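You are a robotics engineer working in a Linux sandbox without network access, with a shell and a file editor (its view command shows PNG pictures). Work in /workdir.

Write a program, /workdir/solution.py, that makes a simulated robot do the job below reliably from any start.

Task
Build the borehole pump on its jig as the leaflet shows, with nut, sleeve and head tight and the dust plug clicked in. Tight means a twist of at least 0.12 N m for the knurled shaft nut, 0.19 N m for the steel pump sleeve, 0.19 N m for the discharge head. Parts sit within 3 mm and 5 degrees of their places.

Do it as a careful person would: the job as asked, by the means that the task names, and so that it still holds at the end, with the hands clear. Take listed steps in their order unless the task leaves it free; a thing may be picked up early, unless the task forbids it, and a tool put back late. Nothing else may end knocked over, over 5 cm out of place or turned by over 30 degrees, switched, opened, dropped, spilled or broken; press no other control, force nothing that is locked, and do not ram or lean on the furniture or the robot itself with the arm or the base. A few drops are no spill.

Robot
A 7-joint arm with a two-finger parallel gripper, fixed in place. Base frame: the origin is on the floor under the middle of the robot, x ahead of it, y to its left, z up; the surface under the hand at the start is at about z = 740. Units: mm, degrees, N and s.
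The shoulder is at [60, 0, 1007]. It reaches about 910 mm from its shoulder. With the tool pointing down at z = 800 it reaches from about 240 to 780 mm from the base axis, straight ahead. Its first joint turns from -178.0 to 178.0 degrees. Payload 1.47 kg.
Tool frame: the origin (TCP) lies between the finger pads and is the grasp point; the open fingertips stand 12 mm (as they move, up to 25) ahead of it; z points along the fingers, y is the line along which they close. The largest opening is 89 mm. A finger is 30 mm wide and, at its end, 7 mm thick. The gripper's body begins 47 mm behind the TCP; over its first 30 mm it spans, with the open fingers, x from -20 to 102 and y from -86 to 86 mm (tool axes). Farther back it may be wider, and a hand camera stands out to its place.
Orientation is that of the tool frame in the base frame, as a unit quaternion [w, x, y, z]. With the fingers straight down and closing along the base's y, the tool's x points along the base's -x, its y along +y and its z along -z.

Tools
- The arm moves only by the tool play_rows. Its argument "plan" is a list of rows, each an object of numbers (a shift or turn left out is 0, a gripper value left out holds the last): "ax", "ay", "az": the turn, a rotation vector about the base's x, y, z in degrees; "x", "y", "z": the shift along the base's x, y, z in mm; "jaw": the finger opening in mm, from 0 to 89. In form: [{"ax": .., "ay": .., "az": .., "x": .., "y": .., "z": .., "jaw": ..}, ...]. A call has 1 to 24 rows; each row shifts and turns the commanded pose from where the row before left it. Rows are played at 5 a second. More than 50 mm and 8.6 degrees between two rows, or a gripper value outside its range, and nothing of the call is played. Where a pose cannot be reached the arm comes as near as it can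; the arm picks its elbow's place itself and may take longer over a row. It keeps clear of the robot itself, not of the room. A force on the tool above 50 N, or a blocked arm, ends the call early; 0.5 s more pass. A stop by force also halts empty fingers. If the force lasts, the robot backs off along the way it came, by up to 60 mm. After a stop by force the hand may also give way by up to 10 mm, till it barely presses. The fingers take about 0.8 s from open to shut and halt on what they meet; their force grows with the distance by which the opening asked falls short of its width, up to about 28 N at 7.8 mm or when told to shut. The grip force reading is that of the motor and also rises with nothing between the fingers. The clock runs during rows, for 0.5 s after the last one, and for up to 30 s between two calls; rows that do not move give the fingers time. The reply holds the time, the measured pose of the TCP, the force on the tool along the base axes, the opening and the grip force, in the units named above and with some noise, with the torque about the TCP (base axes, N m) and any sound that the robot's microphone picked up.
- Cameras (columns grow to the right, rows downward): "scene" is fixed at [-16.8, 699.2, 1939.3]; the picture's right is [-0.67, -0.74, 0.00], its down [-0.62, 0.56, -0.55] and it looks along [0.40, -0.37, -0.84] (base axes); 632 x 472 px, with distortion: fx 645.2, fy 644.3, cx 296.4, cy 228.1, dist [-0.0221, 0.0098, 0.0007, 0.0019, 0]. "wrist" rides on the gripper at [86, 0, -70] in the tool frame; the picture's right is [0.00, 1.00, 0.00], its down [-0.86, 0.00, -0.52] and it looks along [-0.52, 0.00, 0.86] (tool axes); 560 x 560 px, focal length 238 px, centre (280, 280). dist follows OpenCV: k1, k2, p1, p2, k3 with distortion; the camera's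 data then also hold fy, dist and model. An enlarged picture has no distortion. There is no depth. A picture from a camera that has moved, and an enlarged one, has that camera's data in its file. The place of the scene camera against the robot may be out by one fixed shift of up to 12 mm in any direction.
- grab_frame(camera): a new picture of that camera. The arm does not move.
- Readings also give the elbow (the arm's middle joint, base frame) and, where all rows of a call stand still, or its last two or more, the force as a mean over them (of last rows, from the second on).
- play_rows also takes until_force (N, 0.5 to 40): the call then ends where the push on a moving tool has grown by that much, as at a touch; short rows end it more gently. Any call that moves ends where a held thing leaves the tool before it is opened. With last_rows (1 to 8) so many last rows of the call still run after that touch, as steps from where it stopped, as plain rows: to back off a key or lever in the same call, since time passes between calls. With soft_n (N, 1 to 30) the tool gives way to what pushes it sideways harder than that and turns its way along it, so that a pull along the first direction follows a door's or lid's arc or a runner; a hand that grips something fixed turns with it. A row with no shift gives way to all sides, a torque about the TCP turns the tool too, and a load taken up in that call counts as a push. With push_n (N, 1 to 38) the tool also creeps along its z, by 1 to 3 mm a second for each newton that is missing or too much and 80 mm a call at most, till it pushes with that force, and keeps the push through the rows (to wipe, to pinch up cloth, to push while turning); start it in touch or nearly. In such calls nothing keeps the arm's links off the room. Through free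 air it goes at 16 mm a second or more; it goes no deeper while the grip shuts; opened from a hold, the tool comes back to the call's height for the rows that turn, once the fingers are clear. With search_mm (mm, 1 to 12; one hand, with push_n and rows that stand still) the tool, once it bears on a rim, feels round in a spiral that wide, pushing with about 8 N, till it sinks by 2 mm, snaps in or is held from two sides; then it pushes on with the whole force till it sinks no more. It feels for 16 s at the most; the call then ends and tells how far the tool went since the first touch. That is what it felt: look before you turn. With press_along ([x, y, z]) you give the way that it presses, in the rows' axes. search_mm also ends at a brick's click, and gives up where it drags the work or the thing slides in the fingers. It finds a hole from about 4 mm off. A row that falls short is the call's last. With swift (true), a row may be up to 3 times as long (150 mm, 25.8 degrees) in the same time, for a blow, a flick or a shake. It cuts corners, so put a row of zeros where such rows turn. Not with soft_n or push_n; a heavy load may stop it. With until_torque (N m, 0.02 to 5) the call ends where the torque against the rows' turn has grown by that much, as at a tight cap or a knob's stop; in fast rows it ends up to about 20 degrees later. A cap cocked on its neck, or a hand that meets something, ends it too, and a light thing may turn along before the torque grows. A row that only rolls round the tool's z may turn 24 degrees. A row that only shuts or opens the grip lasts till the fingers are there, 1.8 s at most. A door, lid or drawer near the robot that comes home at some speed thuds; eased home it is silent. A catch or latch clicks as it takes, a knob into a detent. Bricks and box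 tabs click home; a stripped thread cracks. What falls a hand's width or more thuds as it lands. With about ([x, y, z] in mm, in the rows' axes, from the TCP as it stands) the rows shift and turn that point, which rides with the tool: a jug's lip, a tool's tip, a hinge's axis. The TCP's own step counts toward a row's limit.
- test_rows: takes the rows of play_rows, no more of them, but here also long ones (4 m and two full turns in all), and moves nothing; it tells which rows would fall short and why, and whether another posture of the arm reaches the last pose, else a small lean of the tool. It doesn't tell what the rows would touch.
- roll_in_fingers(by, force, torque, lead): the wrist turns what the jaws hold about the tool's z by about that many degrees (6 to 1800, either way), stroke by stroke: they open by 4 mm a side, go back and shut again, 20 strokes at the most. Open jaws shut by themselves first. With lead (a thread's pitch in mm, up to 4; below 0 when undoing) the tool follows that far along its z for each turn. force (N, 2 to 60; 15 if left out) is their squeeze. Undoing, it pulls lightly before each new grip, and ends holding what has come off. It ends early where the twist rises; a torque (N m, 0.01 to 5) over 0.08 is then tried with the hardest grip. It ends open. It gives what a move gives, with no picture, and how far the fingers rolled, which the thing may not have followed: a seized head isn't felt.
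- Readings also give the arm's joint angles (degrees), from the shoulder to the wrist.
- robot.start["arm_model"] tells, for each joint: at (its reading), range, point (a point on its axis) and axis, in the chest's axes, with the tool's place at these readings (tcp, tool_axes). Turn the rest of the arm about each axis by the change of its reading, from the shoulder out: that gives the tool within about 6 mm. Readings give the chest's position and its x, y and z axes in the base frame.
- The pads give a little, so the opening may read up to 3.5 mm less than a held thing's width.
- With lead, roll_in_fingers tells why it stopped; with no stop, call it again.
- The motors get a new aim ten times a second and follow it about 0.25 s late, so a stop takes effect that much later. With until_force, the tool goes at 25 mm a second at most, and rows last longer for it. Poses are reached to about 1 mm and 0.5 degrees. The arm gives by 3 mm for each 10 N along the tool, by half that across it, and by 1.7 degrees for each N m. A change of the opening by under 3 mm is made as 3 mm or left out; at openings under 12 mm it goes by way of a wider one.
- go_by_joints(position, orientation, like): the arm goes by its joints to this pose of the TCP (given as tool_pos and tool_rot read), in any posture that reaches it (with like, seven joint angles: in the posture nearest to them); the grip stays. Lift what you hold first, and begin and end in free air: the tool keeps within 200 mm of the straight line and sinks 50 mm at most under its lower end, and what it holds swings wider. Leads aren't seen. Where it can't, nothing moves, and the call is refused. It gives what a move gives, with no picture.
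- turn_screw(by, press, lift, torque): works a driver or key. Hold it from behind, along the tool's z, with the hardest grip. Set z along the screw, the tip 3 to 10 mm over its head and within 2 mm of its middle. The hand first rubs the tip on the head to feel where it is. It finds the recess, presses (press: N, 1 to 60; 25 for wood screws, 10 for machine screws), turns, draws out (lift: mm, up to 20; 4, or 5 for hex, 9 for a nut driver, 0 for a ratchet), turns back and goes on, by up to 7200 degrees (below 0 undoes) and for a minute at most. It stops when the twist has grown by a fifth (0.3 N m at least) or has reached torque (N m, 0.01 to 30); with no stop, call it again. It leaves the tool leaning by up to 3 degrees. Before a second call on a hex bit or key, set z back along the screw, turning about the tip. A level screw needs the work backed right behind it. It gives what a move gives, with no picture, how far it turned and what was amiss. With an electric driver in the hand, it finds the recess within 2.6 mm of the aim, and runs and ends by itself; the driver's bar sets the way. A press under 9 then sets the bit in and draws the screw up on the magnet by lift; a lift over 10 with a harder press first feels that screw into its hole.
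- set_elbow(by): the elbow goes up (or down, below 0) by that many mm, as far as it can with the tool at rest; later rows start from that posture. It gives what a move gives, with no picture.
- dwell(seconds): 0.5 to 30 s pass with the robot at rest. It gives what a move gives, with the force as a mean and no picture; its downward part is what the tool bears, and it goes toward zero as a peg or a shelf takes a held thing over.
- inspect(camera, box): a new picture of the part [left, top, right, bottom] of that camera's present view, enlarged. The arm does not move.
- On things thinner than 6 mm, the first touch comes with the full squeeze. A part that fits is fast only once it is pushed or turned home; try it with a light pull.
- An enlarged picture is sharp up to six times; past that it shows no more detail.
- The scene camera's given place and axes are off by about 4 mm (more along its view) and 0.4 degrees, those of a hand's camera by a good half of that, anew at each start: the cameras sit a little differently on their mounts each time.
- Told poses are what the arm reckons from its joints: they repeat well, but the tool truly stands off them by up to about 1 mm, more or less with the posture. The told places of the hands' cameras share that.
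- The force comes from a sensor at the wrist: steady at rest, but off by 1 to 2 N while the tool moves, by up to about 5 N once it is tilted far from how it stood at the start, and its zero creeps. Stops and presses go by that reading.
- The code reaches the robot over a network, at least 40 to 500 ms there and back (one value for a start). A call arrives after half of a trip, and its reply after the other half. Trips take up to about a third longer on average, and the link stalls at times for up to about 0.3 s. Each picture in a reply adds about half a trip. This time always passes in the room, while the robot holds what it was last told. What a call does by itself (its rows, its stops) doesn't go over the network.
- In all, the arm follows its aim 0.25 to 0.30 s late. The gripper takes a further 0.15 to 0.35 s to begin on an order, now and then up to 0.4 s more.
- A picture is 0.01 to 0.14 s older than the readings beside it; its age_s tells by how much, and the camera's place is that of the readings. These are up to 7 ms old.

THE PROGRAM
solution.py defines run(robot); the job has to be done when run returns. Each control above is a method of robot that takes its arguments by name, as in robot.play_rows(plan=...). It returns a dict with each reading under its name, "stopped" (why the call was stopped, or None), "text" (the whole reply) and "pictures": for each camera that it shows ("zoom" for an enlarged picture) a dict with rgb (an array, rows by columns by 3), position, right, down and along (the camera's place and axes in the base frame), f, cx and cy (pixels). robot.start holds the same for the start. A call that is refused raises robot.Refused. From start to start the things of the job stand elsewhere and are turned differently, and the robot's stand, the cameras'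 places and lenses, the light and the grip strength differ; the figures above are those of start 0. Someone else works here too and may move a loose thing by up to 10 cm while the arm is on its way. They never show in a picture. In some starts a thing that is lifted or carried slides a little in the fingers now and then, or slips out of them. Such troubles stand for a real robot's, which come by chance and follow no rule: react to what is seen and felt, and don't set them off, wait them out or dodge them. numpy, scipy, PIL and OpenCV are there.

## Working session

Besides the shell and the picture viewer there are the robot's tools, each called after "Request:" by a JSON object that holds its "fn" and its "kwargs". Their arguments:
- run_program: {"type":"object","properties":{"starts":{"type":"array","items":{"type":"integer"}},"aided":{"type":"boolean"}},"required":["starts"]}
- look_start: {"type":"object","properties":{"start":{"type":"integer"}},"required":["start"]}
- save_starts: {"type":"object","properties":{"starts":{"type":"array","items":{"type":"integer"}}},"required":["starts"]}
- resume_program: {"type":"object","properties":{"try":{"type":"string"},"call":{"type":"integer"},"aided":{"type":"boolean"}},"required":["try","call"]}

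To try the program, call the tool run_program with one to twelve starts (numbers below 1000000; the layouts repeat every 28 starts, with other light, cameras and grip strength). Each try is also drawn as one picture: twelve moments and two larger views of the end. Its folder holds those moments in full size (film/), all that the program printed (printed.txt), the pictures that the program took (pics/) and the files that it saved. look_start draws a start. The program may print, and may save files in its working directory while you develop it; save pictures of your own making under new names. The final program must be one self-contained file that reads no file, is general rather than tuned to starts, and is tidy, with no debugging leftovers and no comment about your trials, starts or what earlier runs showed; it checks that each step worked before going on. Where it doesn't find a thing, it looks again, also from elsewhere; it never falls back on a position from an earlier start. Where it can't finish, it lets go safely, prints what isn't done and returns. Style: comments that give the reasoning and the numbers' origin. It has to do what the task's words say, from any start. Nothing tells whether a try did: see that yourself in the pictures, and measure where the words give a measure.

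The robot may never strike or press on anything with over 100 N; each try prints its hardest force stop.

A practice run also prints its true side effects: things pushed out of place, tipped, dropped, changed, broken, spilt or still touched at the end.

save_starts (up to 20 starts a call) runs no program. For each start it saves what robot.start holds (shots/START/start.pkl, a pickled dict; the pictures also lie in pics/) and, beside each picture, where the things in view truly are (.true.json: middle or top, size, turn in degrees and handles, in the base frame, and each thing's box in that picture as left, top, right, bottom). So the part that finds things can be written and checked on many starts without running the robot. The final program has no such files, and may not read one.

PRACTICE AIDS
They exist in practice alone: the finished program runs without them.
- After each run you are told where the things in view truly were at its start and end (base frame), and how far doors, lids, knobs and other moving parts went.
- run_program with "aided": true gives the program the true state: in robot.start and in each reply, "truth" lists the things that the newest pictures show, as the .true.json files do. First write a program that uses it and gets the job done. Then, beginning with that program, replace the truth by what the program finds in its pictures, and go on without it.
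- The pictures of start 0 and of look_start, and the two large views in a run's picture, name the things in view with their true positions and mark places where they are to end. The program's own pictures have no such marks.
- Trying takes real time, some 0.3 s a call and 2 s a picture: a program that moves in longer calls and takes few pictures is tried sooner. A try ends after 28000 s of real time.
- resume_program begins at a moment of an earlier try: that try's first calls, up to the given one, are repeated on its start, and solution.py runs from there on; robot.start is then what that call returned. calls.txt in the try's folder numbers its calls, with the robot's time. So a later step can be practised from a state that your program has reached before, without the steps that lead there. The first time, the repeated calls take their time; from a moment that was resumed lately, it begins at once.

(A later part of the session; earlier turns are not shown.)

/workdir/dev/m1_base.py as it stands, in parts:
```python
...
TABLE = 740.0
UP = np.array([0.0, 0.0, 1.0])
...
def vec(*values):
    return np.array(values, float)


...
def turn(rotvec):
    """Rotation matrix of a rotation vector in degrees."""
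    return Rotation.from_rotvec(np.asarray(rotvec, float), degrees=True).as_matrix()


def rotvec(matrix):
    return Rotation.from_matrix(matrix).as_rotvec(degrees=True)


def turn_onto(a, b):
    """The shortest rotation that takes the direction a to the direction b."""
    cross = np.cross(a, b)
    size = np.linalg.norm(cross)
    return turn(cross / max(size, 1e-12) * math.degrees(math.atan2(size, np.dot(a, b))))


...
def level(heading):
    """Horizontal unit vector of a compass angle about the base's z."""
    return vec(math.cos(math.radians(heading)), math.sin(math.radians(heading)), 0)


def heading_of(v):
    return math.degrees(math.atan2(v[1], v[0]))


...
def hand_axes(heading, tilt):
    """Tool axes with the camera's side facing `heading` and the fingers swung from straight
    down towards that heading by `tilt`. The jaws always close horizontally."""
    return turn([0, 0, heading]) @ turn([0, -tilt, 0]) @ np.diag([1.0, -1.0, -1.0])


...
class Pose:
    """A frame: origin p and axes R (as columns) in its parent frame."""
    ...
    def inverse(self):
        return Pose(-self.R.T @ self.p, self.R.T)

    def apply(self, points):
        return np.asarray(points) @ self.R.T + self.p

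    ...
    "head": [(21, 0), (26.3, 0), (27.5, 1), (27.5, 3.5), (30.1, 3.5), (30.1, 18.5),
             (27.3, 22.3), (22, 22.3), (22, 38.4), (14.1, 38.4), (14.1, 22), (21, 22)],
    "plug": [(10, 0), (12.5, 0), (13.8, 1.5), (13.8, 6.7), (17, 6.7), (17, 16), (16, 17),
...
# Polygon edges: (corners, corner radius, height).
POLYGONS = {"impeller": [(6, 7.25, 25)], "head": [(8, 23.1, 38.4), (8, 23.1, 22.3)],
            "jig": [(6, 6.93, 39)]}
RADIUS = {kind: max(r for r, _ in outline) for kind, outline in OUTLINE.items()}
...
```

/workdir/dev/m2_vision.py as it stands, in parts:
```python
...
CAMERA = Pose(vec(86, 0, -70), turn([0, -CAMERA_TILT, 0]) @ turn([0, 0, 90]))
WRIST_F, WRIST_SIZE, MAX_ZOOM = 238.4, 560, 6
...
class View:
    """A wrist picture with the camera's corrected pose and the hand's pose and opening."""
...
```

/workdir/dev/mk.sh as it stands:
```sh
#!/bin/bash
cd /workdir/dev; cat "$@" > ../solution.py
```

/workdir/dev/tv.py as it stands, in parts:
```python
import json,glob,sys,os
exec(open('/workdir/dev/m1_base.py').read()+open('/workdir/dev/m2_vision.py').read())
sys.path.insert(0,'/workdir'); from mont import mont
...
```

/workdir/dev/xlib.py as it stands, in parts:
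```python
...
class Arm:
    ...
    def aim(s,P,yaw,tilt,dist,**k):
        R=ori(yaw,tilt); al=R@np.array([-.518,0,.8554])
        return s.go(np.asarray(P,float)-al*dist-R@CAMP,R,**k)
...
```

View /tmp/a.png

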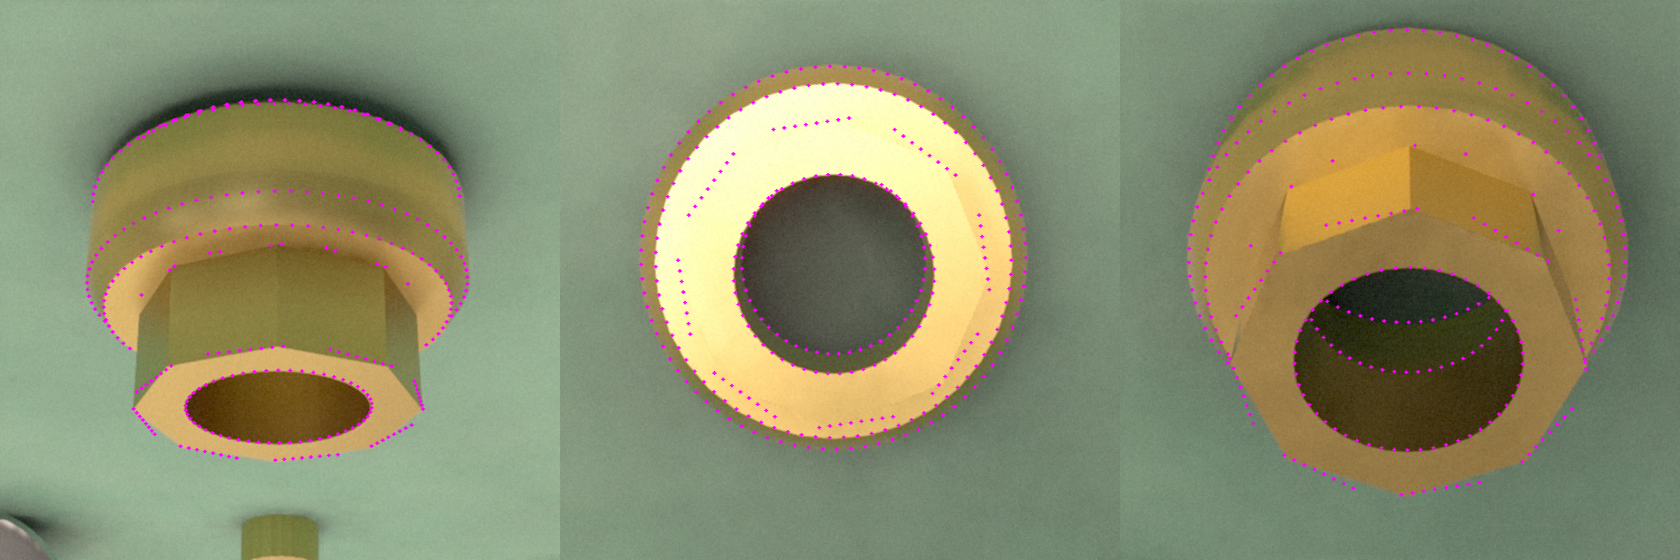

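```bash
cd /workdir/dev; python3 - <<'E'
s=open('m1_base.py').read()
s=s.replace('''POLYGONS = {"impeller": [(6, 7.25, 25)], "head": [(8, 23.1, 38.4), (8, 23.1, 22.3)],
            "jig": [(6, 6.93, 39)]}''','''POLYGONS = {"impeller": [(6, 7.25, 25)], "jig": [(6, 6.93, 39)]}''')
s=s.replace("(22, 22.3), (22, 38.4)","(21.5, 22.3), (21.5, 38.4)")
open('m1_base.py','w').write(s)
E
cat > m3_hand.py <<'E'
# --------------------------------------------------------------------------------------
# The arm and the hand
# --------------------------------------------------------------------------------------

SHOULDER = vec(60, 0, 1007)
STRAIGHT_DOWN = np.diag([1.0, -1.0, -1.0])


def azimuth_of(point):
    return heading_of(point - SHOULDER)


class Arm:
    """The arm's links for a batch of joint angles, from the model that the robot gives."""

    def __init__(self, start):
        model = start["arm_model"]
        chest = Pose(vec(*start["chest position"]), np.array(start["chest axes"]).T)
        self.at, self.limits = np.array(model["at"]), np.array(model["range"])
        self.points = chest.apply(model["point"])
        self.axes = np.array(model["axis"]) @ chest.R.T
        self.tool = chest * Pose(vec(*model["tcp"]), np.array(model["tool_axes"]).T)

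    def forward(self, joints):
        """Each joint's point and axis, the TCP and the tool's axes."""
        rotation, shift = np.tile(np.eye(3), (len(joints), 1, 1)), np.zeros((len(joints), 3))
        points, axes = [], []
        for i in range(7):
            points.append(rotation @ self.points[i] + shift)
            axes.append(rotation @ self.axes[i])
            rotation = rotation @ turn(np.outer(joints[:, i] - self.at[i], self.axes[i]))
            shift = points[-1] - rotation @ self.points[i]
        return (np.stack(points, 1), np.stack(axes, 1), rotation @ self.tool.p + shift,
                rotation @ self.tool.R)


def orientation_terms(pose):
    """A hand's orientation, seen from the shoulder, as a twist about the vertical and a swing
    off it. Blending these two never winds the wrist through its end stop."""
    local = turn([0, 0, -azimuth_of(pose.p)]) @ pose.R
    swing = turn_onto(-UP, local[:, 2])
    return np.r_[rotvec(swing)[:2], heading_of((swing.T @ local)[:, 0])]


def blend(a, b, share):
    """A pose between a and b, on an arc round the shoulder."""
    def terms(pose):
        return np.r_[np.linalg.norm((pose.p - SHOULDER)[:2]), azimuth_of(pose.p), pose.p[2],
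                     orientation_terms(pose)]
    radius, azimuth, height, *swing, twist = terms(a) + share * (terms(b) - terms(a))
    position = vec(*SHOULDER[:2], height) + radius * level(azimuth)
    return Pose(position, turn([0, 0, azimuth]) @ turn([*swing, 0]) @ turn([0, 0, twist]) @ STRAIGHT_DOWN)


def steps_between(a, b, stride):
    """Poses from a (left out) to b, at most `stride` mm and 8 degrees apart."""
    probes = [blend(a, b, share) for share in np.linspace(0, 1, 9)]
    longest = max(max(np.linalg.norm(q.p - p.p) / stride, np.linalg.norm(rotvec(q.R @ p.R.T)) / 8)
                  for p, q in zip(probes, probes[1:]))
    count = max(1, math.ceil(8 * longest - 1e-6))
    return [blend(a, b, (i + 1) / count) for i in range(count)]


class Hand:
    """Moves the tool by absolute poses and takes wrist pictures."""

    def __init__(self, robot):
        self.robot = robot
        self.mount = Pose(np.zeros(3))
        self.read(robot.start)
        self.aim = self.pose

    def read(self, reply):
        w, x, y, z = reply["tool_rot"]
        self.pose = Pose(vec(*reply["tool_pos"]), Rotation.from_quat([x, y, z, w]).as_matrix())
        self.joints = vec(*reply["joint angles"])
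        self.opening = reply["gripper_width"]
        self.force = vec(*reply["ft_force"])
        self.reply = reply
        return reply

    def play(self, poses, jaw=None, **options):
        """Play one row for each pose. Returns why the motion stopped early, or None."""
        for first in range(0, len(poses), 24):
            rows = []
            for pose in poses[first:first + 24]:
                values = np.r_[pose.p - self.aim.p, rotvec(pose.R @ self.aim.R.T)]
                rows.append(dict(zip(("x", "y", "z", "ax", "ay", "az"), values.tolist())))
                self.aim = pose
            if jaw is not None:
                rows[0]["jaw"] = float(jaw)
            self.read(self.robot.play_rows(plan=rows, **options))
            if self.reply["stopped"]:
                self.aim = self.pose
                return self.reply["stopped"]
        return None

    def move(self, *targets, stride=40, **options):
        poses = [self.aim]
        for target in targets:
            poses += steps_between(poses[-1], target, stride)
        return self.play(poses[1:], **options)

    def set_jaws(self, opening):
        self.play([self.aim], jaw=min(max(opening, 0), 89))

    def look(self, point=None, radius=None):
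        """A wrist picture, enlarged to `radius` mm round a point if one is given."""
        if point is None:
            picture = self.robot.grab_frame(camera="wrist")["pictures"]["wrist"]
            return View(picture, self.mount, self.opening)
        x, y, depth = (self.pose * CAMERA * self.mount).inverse().apply(point)
        half = radius * WRIST_F * math.sqrt(x * x + y * y + depth * depth) / depth ** 2
        half = round(min(max(half, WRIST_SIZE / MAX_ZOOM / 2), WRIST_SIZE / 2))
        centre = np.clip(np.round(WRIST_SIZE / 2 + WRIST_F * vec(x, y) / depth), half, WRIST_SIZE - half)
        box = np.r_[centre - half, centre + half].astype(int).tolist()
        picture = self.robot.inspect(camera="wrist", box=box)["pictures"]["zoom"]
        return View(picture, self.mount, self.opening)


E
cat > p1.py <<'E'
import pickle
np.set_printoptions(precision=1, suppress=True, linewidth=170)
def run(robot):
    hand=Hand(robot); arm=Arm(robot.start)
    R=hand_axes(0,0); q=Rotation.from_matrix(R).as_quat()
    hand.read(robot.go_by_joints(position=[450,0,1100],orientation=[q[3],q[0],q[1],q[2]],like=[0,0,0,90,0,90,0])); hand.aim=hand.pose
    print(hand.joints)
    rng=np.random.default_rng(0); log=[]
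    for k in range(60):
        r=rng.uniform(280,680); az=rng.uniform(-60,60); h=rng.uniform(-140,140); t=rng.choice([0,30,47,47]); z=rng.uniform(960,1020)
        T=Pose(vec(60,0,z)+r*level(az),hand_axes(az+h,t))
        poses=steps_between(hand.aim,T,40)
        prev=hand.aim; rows=[]
        for pose in poses[::max(1,len(poses)//12)]+[T]:
            values = np.r_[pose.p - prev.p, rotvec(pose.R @ prev.R.T)]; prev=pose
            rows.append(dict(zip(("x", "y", "z", "ax", "ay", "az"), values.tolist())))
        tx=robot.test_rows(plan=rows[:24])['text']
        if 'every row' not in tx: print('skip',round(r),round(az),round(h),t,tx[:150]); continue
        t0=hand.reply['t']
        s=hand.move(T)
        pts,ax,tcp,Rr=arm.forward(hand.joints[None])
        print(round(r),round(az),round(h),t,round(z),'q',hand.joints,'err',hand.pose.p-T.p,'fk',tcp[0]-hand.pose.p,'elb',vec(*hand.reply['elbow'])[2],'dt',round(hand.reply['t']-t0,1),len(poses),s)
        log.append((T.p,T.R,hand.joints))
    pickle.dump((log,{k:v for k,v in robot.start.items() if k!='pictures'}),open('postures.pkl','wb'))
E
./mk.sh m1_base.py m2_vision.py m3_hand.py p1.py
```

```text
(no output)
```

Request:
{"fn": "run_program", "kwargs": {"starts": [2]}}

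```text
start 2: the program ran to its end; ended at 251 s after 125 calls; force stops 0; side effects: none; picture: runs/010_start2/film.png
truly, at the start (base frame, mm): suction screen middle [436.0, -210.0, 749.0], turned -39.0 degrees; stage bowl middle [517.0, -71.0, 749.0], turned 144.0 degrees; stage impeller middle [753.0, 9.0, 752.0], turned 134.0 degrees; stage diffuser middle [603.0, 213.0, 747.0], turned 169.0 degrees; stage bowl middle [477.0, 23.0, 749.0], turned -27.0 degrees; stage impeller middle [572.0, 308.0, 752.0], turned -68.0 degrees; stage diffuser middle [618.0, 53.0, 747.0], turned 101.0 degrees; stage bowl middle [450.0, 443.0, 749.0], turned -63.0 degrees; stage impeller middle [365.0, 214.0, 752.0], turned 125.0 degrees; stage diffuser middle [757.0, 117.0, 747.0], turned -96.0 degrees; stage bowl middle [442.0, 119.0, 749.0], turned 103.0 degrees; stage impeller middle [457.0, 348.0, 752.0], turned 135.0 degrees; stage diffuser middle [685.0, 357.0, 747.0], turned 169.0 degrees; valve seat middle [599.0, -410.0, 755.0], turned 133.0 degrees; valve poppet middle [712.0, -398.0, 752.0], turned -169.0 degrees; knurled shaft nut middle [592.0, -188.0, 746.0], turned -10.0 degrees
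truly, at the end (base frame, mm): suction screen middle [436.0, -210.0, 749.0], turned -39.0 degrees; stage bowl middle [517.0, -71.0, 749.0], turned 144.0 degrees; stage impeller middle [753.0, 9.0, 752.0], turned 134.0 degrees; stage bowl middle [477.0, 23.0, 749.0], turned -27.0 degrees; stage impeller middle [572.0, 308.0, 752.0], turned -68.0 degrees; stage bowl middle [450.0, 443.0, 749.0], turned -63.0 degrees; stage impeller middle [365.0, 214.0, 752.0], turned 125.0 degrees; stage diffuser middle [757.0, 117.0, 747.0], turned -96.0 degrees; stage bowl middle [442.0, 119.0, 749.0], turned 103.0 degrees; stage impeller middle [457.0, 348.0, 752.0], turned 135.0 degrees; stage diffuser middle [685.0, 357.0, 747.0], turned 169.0 degrees; valve seat middle [599.0, -410.0, 755.0], turned 133.0 degrees; valve poppet middle [712.0, -398.0, 752.0], turned -169.0 degrees; knurled shaft nut middle [592.0, -188.0, 746.0], turned -10.0 degrees; steel pump sleeve middle [710.0, -227.0, 770.0], turned -160.0 degrees; discharge head middle [486.0, -325.0, 759.0], turned -150.0 degrees
75.1] err [-0.5  2.4  2.2] fk [ 0.3  0.2 -0.5] elb 1304.1 dt 4.5 18 None
skip 673 9 -138 47 would fall short: row 13, 14, 15, 16, 17 (row 13: the arm is stretched; short by 27.0 mm and 6.0 degrees; no clear posture reaches the last pose from 
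671 11 -50 47 1000 q [-20.3  35.8  57.6  91.  -81.5  71.7  99.4] err [-0.7  2.9  1.4] fk [ 0.  -0.2 -0.3] elb 1227.9 dt 4.3 15 None
358 9 29 0 1018 q [-91.5  53.9 125.4 127.9 -41.2  90.2  10.1] err [-0.4  1.7  0.8] fk [ 0.4  0.2 -0. ] elb 1204.0 dt 3.4 12 None
309 0 68 30 983 q [-112.8   96.7  123.   148.   -50.    85.9  -27.6] err [-1.   1.3  1.6] fk [0.4 0.4 0.1] elb 1001.1 dt 2.1 6 None
305 27 -115 0 984 q [-122.2   37.4  154.8  143.7  -15.8   71.6  130.6] err [0.2 1.6 0.9] fk [ 0.4 -0.4  0.1] elb 1269.1 dt 5.2 21 None
629 -3 116 0 1015 q [-157.9  -40.1  135.4   61.4   26.9   88.3 -128.3] err [-0.5  2.2  1.1] fk [-0.1  0.2  0.1] elb 1206.9 dt 6.9 26 None
331 -51 -120 47 1012 q [-141.3  -88.1   67.1  116.3   28.6  104.1   76.3] err [-0.3  1.3  0.5] fk [ 0.2  0.2 -0.4] elb 1037.0 dt 9.1 36 None
534 0 -94 30 979 q [-112.6  -80.5   73.7   92.8   51.9   92.4   62.1] err [-0.2  2.2  0.6] fk [ 0.3  0.2 -0.2] elb 1070.0 dt 3.5 13 None
564 -5 2 47 1007 q [-96.4 -59.1  76.3 129.5  99.1  50.9 -62.6] err [-0.   1.8  0.8] fk [ 0.5  0.  -0.5] elb 1167.9 dt 3.6 13 None
317 9 -85 47 989 q [ -60.5 -106.9   64.5  140.4   44.3   88.1   46.5] err [-0.3  1.7  1.8] fk [ 0.2  0.  -0.3] elb 944.1 dt 2.9 10 None
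skip 675 -38 130 47 would fall short: row 10, 11, 12, 13, 14, 15 (row 10: joint 1 at its end (1 is at the shoulder); short by 17.0 mm and 6.0 degrees; no clear posture re
473 38 29 47 1015 q [-63.  -77.4  59.3 142.4 105.5 100.8 -89.7] err [0.1 1.6 0.4] fk [ 0.5  0.2 -0.1] elb 1097.0 dt 5.0 19 None
skip 306 40 -33 47 would fall short: row 4, 5, 6, 7, 8 (row 4: the arm would meet the robot's body; short by 9.0 mm and 3.0 degrees; another posture of the arm reaches t
skip 678 34 -4 0 would fall short: row 8 (row 8: the arm is stretched; short by 3.0 mm and 1.0 degrees; no clear posture reaches the last pose from here; it does with 
315 25 81 30 1008 q [ -76.   -62.8   49.9  135.5   60.4  119.7 -144.2] err [-0.2  1.6  1.1] fk [ 0.2 -0.   0. ] elb 1171.1 dt 2.5 6 None
409 36 -77 30 985 q [ -61.1 -106.3   55.7  126.2   65.7  101.5   29.3] err [-0.3  2.   1. ] fk [ 0.3 -0.5  0.1] elb 953.0 dt 5.1 20 None
497 -46 -26 30 960 q [-134.1  -75.2   73.   132.    76.7   63.7  -18.2] err [0.5 2.6 1.3] fk [ 0.5 -0.2 -0.3] elb 1097.0 dt 5.4 18 None
```

```bash
cd /workdir; head -48 runs/010_start2/printed.txt | cut -c1-220
```

```text
[  0.6 -16.6  -0.4 112.2  -0.2  84.5   0.4]
535 -28 -129 0 1009 q [-16.9  11.7 -12.   95.6   2.3  73.2 126.9] err [-0.1 -0.6  1.5] fk [-0.2 -0.2 -0.4] elb 1284.2 dt 4.9 20 None
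645 13 64 0 993 q [ -3.2  39.9  28.4  59.5 -17.8  84.4 -56. ] err [-0.2 -0.1  2.6] fk [-0.1  0.4  0.3] elb 1201.9 dt 7.7 30 None
skip 654 38 -139 30 would fall short: row 5, 6, 7, 8, 9, 10, 11, 12, 13 (row 5: the arm is stretched; short by 4.0 mm and 2.0 degrees; no clear posture reaches the last p
572 -39 102 47 992 q [ -76.3   38.9   32.1   72.2   24.    91.6 -113.2] err [-1.1 -0.5  2.3] fk [0.4 0.1 0. ] elb 1206.9 dt 4.3 15 None
400 -9 -132 0 1000 q [-49.8 -18.7  36.2 126.1  11.3  69.5 122.4] err [-0.7  0.3  2.8] fk [ 0.  -0.4 -0.2] elb 1298.0 dt 7.3 28 None
539 14 -33 0 1020 q [-29.8  17.6  51.3  92.6 -14.1  76.5  42.1] err [-0.  -0.1  2.9] fk [ 0.5 -0.4  0.4] elb 1276.0 dt 4.2 16 None
672 22 42 47 983 q [-42.8  47.7  72.5 103.  -17.   26.4 -42.7] err [-0.8  0.2  3.5] fk [ 0.2  0.5 -0.1] elb 1193.0 dt 3.5 12 None
334 27 7 47 979 q [-143.5   64.2  154.7  179.6  -31.1   17.4    7.6] err [-0.3  0.   2.7] fk [ 0.4 -0.1 -0. ] elb 1177.1 dt 2.9 9 None
474 47 122 47 994 q [ -19.5   59.6   84.3   84.2  -13.6  100.  -102.3] err [-0.5 -0.2  3.6] fk [0.3 0.4 0.4] elb 1151.1 dt 4.6 18 None
409 11 -45 30 983 q [-124.3   28.2  150.4  142.6  -49.4   57.1   87.6] err [-0.2 -0.1  4.3] fk [-0.2 -0.3 -0.2] elb 1287.2 dt 7.1 27 None
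636 -33 34 0 1010 q [-62.3  46.3  57.9  58.6 -37.6  91.7 -17.7] err [0.3 0.6 4.8] fk [-0.4 -0.1 -0.1] elb 1188.8 dt 4.8 14 None
595 -31 105 0 964 q [-78.2  47.2  73.5  81.1 -45.   84.2 -80.2] err [1.1 0.3 5.1] fk [ 0.2 -0.3 -0.4] elb 1195.0 dt 3.0 10 None
414 -42 -14 47 974 q [-163.9   54.3  129.   158.1  -93.1   50.1   81.4] err [ 0.1 -0.4  4.8] fk [-0.1 -0.7  0.4] elb 1205.0 dt 5.5 18 None
301 -11 -84 47 965 q [-130.    24.7  153.5  144.3  -48.1   91.5  137.6] err [-0.2 -0.3  4.7] fk [0.3 0.1 0.2] elb 1293.0 dt 2.4 7 None
512 -24 48 47 1017 q [-117.4   86.   108.5  127.1  -64.5   56.4  -14.3] err [0.1 0.9 4.1] fk [-0.  -0.3 -0.4] elb 1043.8 dt 4.5 18 None
426 -47 36 0 1016 q [-130.1   57.9  115.   114.6  -50.3   95.7    5.3] err [-0.5 -0.2  4.1] fk [ 0.3 -0.   0. ] elb 1181.2 dt 2.6 8 None
456 55 0 0 997 q [-35.8  28.1 103.2 114.  -28.5  75.   22.9] err [-0.4  0.2  3.4] fk [ 0.4 -0.   0.1] elb 1271.1 dt 5.1 21 None
678 54 -11 30 1005 q [  7.4  34.4  61.9  92.2 -52.4  48.7  42.7] err [-0.6  0.1  4.1] fk [ 1.2 -0.3  0.2] elb 1234.9 dt 2.2 6 None
479 4 80 0 1004 q [-76.   37.9  99.1 107.5 -37.6  81.4 -51.5] err [-0.9 -0.1  3.6] fk [ 0.7 -0.3  0.1] elb 1242.9 dt 4.2 16 None
564 52 -108 30 1004 q [ 34.5  36.5  45.4  70.5 -47.3 103.4 132.1] err [0.3 0.3 5. ] fk [-0.4 -0.3 -0.7] elb 1221.1 dt 4.8 19 None
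651 56 -136 0 1019 q [ 36.5  47.8  45.9  47.  -32.5  94.8 148.1] err [ 0.2 -0.   4. ] fk [ 0.8 -0.2 -0.2] elb 1177.0 dt 2.0 5 None
skip 663 -42 132 47 would fall short: row 3, 4, 5, 6, 7, 8, 9, 10, 11, 12, 13, 14, 15, 16 (row 3: the arm is stretched; short by 29.0 mm and 5.0 degrees; no clear posture
609 -2 -75 47 1015 q [ -9.   27.   30.3  85.7 -60.3  84.6 110.8] err [-0.7  1.   4.1] fk [0.3 0.2 0.1] elb 1246.9 dt 4.7 17 None
386 5 -16 47 1016 q [  1.  -46.4   5.5 165.7 -31.3  17.4  44. ] err [-1.3  0.6  3. ] fk [ 0.3  0.2 -0.2] elb 1247.1 dt 2.8 9 None
296 28 32 47 1003 q [ 45.2 -82.8 -41.5 173.9 -21.4  43.7 -27.6] err [-1.1  0.8  3.3] fk [ 0.2  0.1 -0.4] elb 1082.9 dt 3.0 10 None
286 31 4 0 1016 q [ 52.7 -40.5 -16.3 141.6 -10.7  77.8   7.8] err [-0.5  0.6  3.3] fk [-0.1  0.1 -0.2] elb 1262.1 dt 2.3 7 None
306 41 -121 47 986 q [ 37.7  -4.2  24.6 123.  -25.4  99.7 146.8] err [-0.3  0.6  3. ] fk [ 0.1  0.1 -0.2] elb 1303.0 dt 4.2 16 None
666 7 -68 30 975 q [ 12.   33.7   6.9  74.2 -36.   69.3  89.7] err [-0.4  1.1  3.2] fk [ 0.6 -0.5  0.8] elb 1222.0 dt 3.7 14 None
skip 635 -33 -105 47 would fall short: row 12 (row 12: the arm is stretched; short by 37.0 mm and 7.0 degrees; no clear posture reaches the last pose from here; it does wi
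502 37 17 30 977 q [ 12.8 -11.2  22.3 136.5  30.1  27.8 -41.9] err [-0.1  0.9  2.7] fk [0.3 0.  0.4] elb 1304.2 dt 4.3 15 None
445 38 35 47 982 q [ 25.1 -21.9   3.8 148.2  67.   35.6 -95.6] err [0.  1.  2.8] fk [ 0.3  0.3 -0. ] elb 1298.0 dt 1.7 4 None
501 11 98 47 969 q [   4.4   20.   -13.8   98.    44.6   90.5 -129.5] err [-0.2  1.5  3.3] fk [ 0.3 -0.3 -0.1] elb 1265.1 dt 2.4 7 None
443 49 -128 47 985 q [ 79.1  24.1 -17.9  88.5 -22.6 105.  140.4] err [-0.3  1.2  4.8] fk [0.1 0.1 0.1] elb 1253.9 dt 7.6 29 None
612 -59 -38 47 965 q [  3.2  19.7 -60.9 118.6 -42.6  21.8  81.8] err [-0.1  1.2  3.9] fk [ 0.3  0.  -0.6] elb 1274.1 dt 7.6 29 None
541 -27 57 47 968 q [ -22.2    5.4  -19.6  120.3   60.6   55.1 -108.4] err [0.6 1.  5.3] fk [0.1 0.3 0.1] elb 1294.1 dt 4.3 17 None
626 -53 -33 47 986 q [  3.8  17.  -56.4 116.4 -42.4  20.9  75.4] err [-0.3  1.4  4.3] fk [-0.6 -0.5  0.1] elb 1279.1 dt 4.2 16 None
476 57 77 0 976 q [ 45.5   0.8  12.  113.6  -0.3  65.7 -76.7] err [-1.   1.6  5.1] fk [ 0.  -0.3  0.1] elb 1299.1 dt 7.7 30 None
625 46 3 30 981 q [ 46.7  11.1  -1.3 112.    4.4  27.   -6.8] err [0.4 0.8 5.6] fk [ 0.8 -0.4 -0.1] elb 1284.0 dt 3.3 12 None
678 -22 -89 30 1009 q [ -3.1  62.4 -40.7  23.2   5.4  99.3  87.9] err [-0.3  1.   3.8] fk [-0.1  0.3 -0. ] elb 1106.9 dt 5.4 21 None
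547 55 119 47 1005 q [  24.    46.3   31.    55.7   17.3  109.4 -120.5] err [-0.7  1.3  4.4] fk [ 0.3 -0.3 -0. ] elb 1177.1 dt 9.4 38 None
624 -30 -100 0 1003 q [ -5.1  36.6 -40.4  67.3  23.   83.8  88.6] err [-0.3  2.   2.6] fk [-0.3 -0.3 -0.5] elb 1219.2 dt 9.5 39 None
347 -13 115 47 994 q [ -15.2   -0.3  -19.2  118.2   30.5   98.6 -141.9] err [-0.4  1.5  2.8] fk [-0.2 -0.4 -0.4] elb 1300.0 dt 7.8 30 None
511 -37 7 47 965 q [ -3.4  -8.6 -23.3 142.   74.6  -4.3 -75.1] err [-0.5  2.4  2.2] fk [ 0.3  0.2 -0.5] elb 1304.1 dt 4.5 18 None
skip 673 9 -138 47 would fall short: row 13, 14, 15, 16, 17 (row 13: the arm is stretched; short by 27.0 mm and 6.0 degrees; no clear posture reaches the last pose from 
671 11 -50 47 1000 q [-20.3  35.8  57.6  91.  -81.5  71.7  99.4] err [-0.7  2.9  1.4] fk [ 0.  -0.2 -0.3] elb 1227.9 dt 4.3 15 None
358 9 29 0 1018 q [-91.5  53.9 125.4 127.9 -41.2  90.2  10.1] err [-0.4  1.7  0.8] fk [ 0.4  0.2 -0. ] elb 1204.0 dt 3.4 12 None
309 0 68 30 983 q [-112.8   96.7  123.   148.   -50.    85.9  -27.6] err [-1.   1.3  1.6] fk [0.4 0.4 0.1] elb 1001.1 dt 2.1 6 None
```

```bash
cd /workdir; head -8 runs/010_start2/calls.txt | cut -c1-600; ls runs/010_start2
```

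```text
1 3.9 s go_by_joints
2 4.0 s test_rows
3 8.8 s play_rows
4 9.0 s test_rows
5 14.6 s play_rows
6 16.5 s play_rows
7 16.7 s test_rows
8 16.9 s test_rows
calls.txt
film
film.png
pics
postures.pkl
printed.txt
solution.py
```

```bash
cd /workdir/dev; python3 - <<'E'
s=open('m3_hand.py').read()
s=s.replace('''

def orientation_terms(pose):''','''
    def solve(self, poses):
        """Joint angles for each pose with the elbow up, and how awkward they are (inf if the
        pose is out of reach). Damped least squares that leans towards an easy posture."""
        positions, rotations = np.array([t.p for t in poses]), np.array([t.R for t in poses])
        easy = np.tile(EASY_POSTURE, (len(poses), 1))
        easy[:, 0] = [azimuth_of(t.p) for t in poses]
        joints = easy.copy()
        joints[:, 6] = [-orientation_terms(t)[2] for t in poses]
        spread = np.radians(EASY_SPREAD)
        for lean in np.r_[np.full(25, 0.3), np.zeros(6)]:
            points, axes, tcp, tool = self.forward(joints)
            # Lengths are divided by 300 mm, a link's length, to weigh like angles.
            miss = np.c_[(positions - tcp) / 300,
                         np.radians(rotvec(rotations @ tool.transpose(0, 2, 1)))]
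            columns = np.concatenate([np.cross(axes, tcp[:, None] - points) / 300, axes], 2)
            jacobian = columns.transpose(0, 2, 1) * spread
            step = lean * (easy - joints) / EASY_SPREAD
            rest = miss[..., None] - jacobian @ step[..., None]
            step += (jacobian.transpose(0, 2, 1) @ np.linalg.solve(
                jacobian @ jacobian.transpose(0, 2, 1) + 1e-3 * np.eye(6), rest))[..., 0]
            step /= np.maximum(1, 2 * np.abs(step).max(1, keepdims=True))
            joints = np.clip(joints + step * EASY_SPREAD, self.limits[:, 0] + 12, self.limits[:, 1] - 12)
        awkward = np.sum(((joints - easy) / EASY_SPREAD) ** 2, 1)
        return joints, np.where(np.abs(miss).max(1) < 0.003, awkward, np.inf)


def orientation_terms(pose):''')
s=s.replace('''STRAIGHT_DOWN = np.diag([1.0, -1.0, -1.0])
''','''STRAIGHT_DOWN = np.diag([1.0, -1.0, -1.0])
# A posture far from the end stops and the singular ones, and how far each joint may leave it.
EASY_POSTURE = vec(0, 10, 0, 95, 0, 70, 0)
EASY_SPREAD = vec(45, 60, 45, 50, 70, 50, 110)
''')
s=s.replace('''                rows.append(dict(zip(("x", "y", "z", "ax", "ay", "az"), values.tolist())))
                self.aim = pose
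''','''                values = np.round(values, 1)
                rows.append(dict(zip(("x", "y", "z", "ax", "ay", "az"), values.tolist())))
                self.aim = Pose(self.aim.p + values[:3], turn(values[3:]) @ self.aim.R)
''')
s=s.replace('''    def set_jaws(''','''    def swing(self, target, joints):
        """Go to a pose by the joints, which also settles the elbow."""
        x, y, z, w = Rotation.from_matrix(target.R).as_quat().tolist()
        self.read(self.robot.go_by_joints(position=target.p.tolist(), orientation=[w, x, y, z],
                                          like=joints.tolist()))
        self.aim = self.pose if self.reply["stopped"] else target

    def set_jaws(''')
open('m3_hand.py','w').write(s)
E
cat > p2.py <<'E'
import pickle,time
np.set_printoptions(precision=1, suppress=True, linewidth=170)
def run(robot):
    hand=Hand(robot); arm=Arm(robot.start); truth=[]; log=[]
    for r,az in [(380,0),(400,45),(680,48),(700,16),(700,-16),(680,-48),(400,-45)]:
        P=vec(60,0,TABLE)+r*level(az); R=hand_axes(az,15)
        T=Pose(P+UP*410-R@CAMERA.p,R)
        q,c=arm.solve([T]); t0=hand.reply['t']
        try: hand.swing(T,q[0])
        except robot.Refused as e: print('refused',e); continue
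        print(r,az,q[0],c,hand.joints-q[0],hand.pose.p-T.p,round(hand.reply['t']-t0,1))
        x,y,d=(hand.pose*CAMERA).inverse().apply(P)
        cy=int(280+238.4*y/d)
        rep=robot.inspect(camera='wrist',box=[130,cy-150,430,cy+150]); truth+=rep.get('truth',[])
    pickle.dump(truth,open('truth.pkl','wb'))
    if abs(robot.start['tool_pos'][0]-366)<1:
        rng=np.random.default_rng(0)
        for k in range(14):
            r=rng.uniform(380,560); az=rng.uniform(-50,50); h=rng.uniform(-100,100); t=rng.choice([0,30,47,47]); z=rng.uniform(960,1020)
            T=Pose(vec(60,0,z)+r*level(az),hand_axes(az+h,t)); s=hand.move(T)
            print('err',hand.pose.p-T.p,rotvec(hand.pose.R@T.R.T),s)
E
./mk.sh m1_base.py m2_vision.py m3_hand.py p2.py
```

```text
(no output)
```

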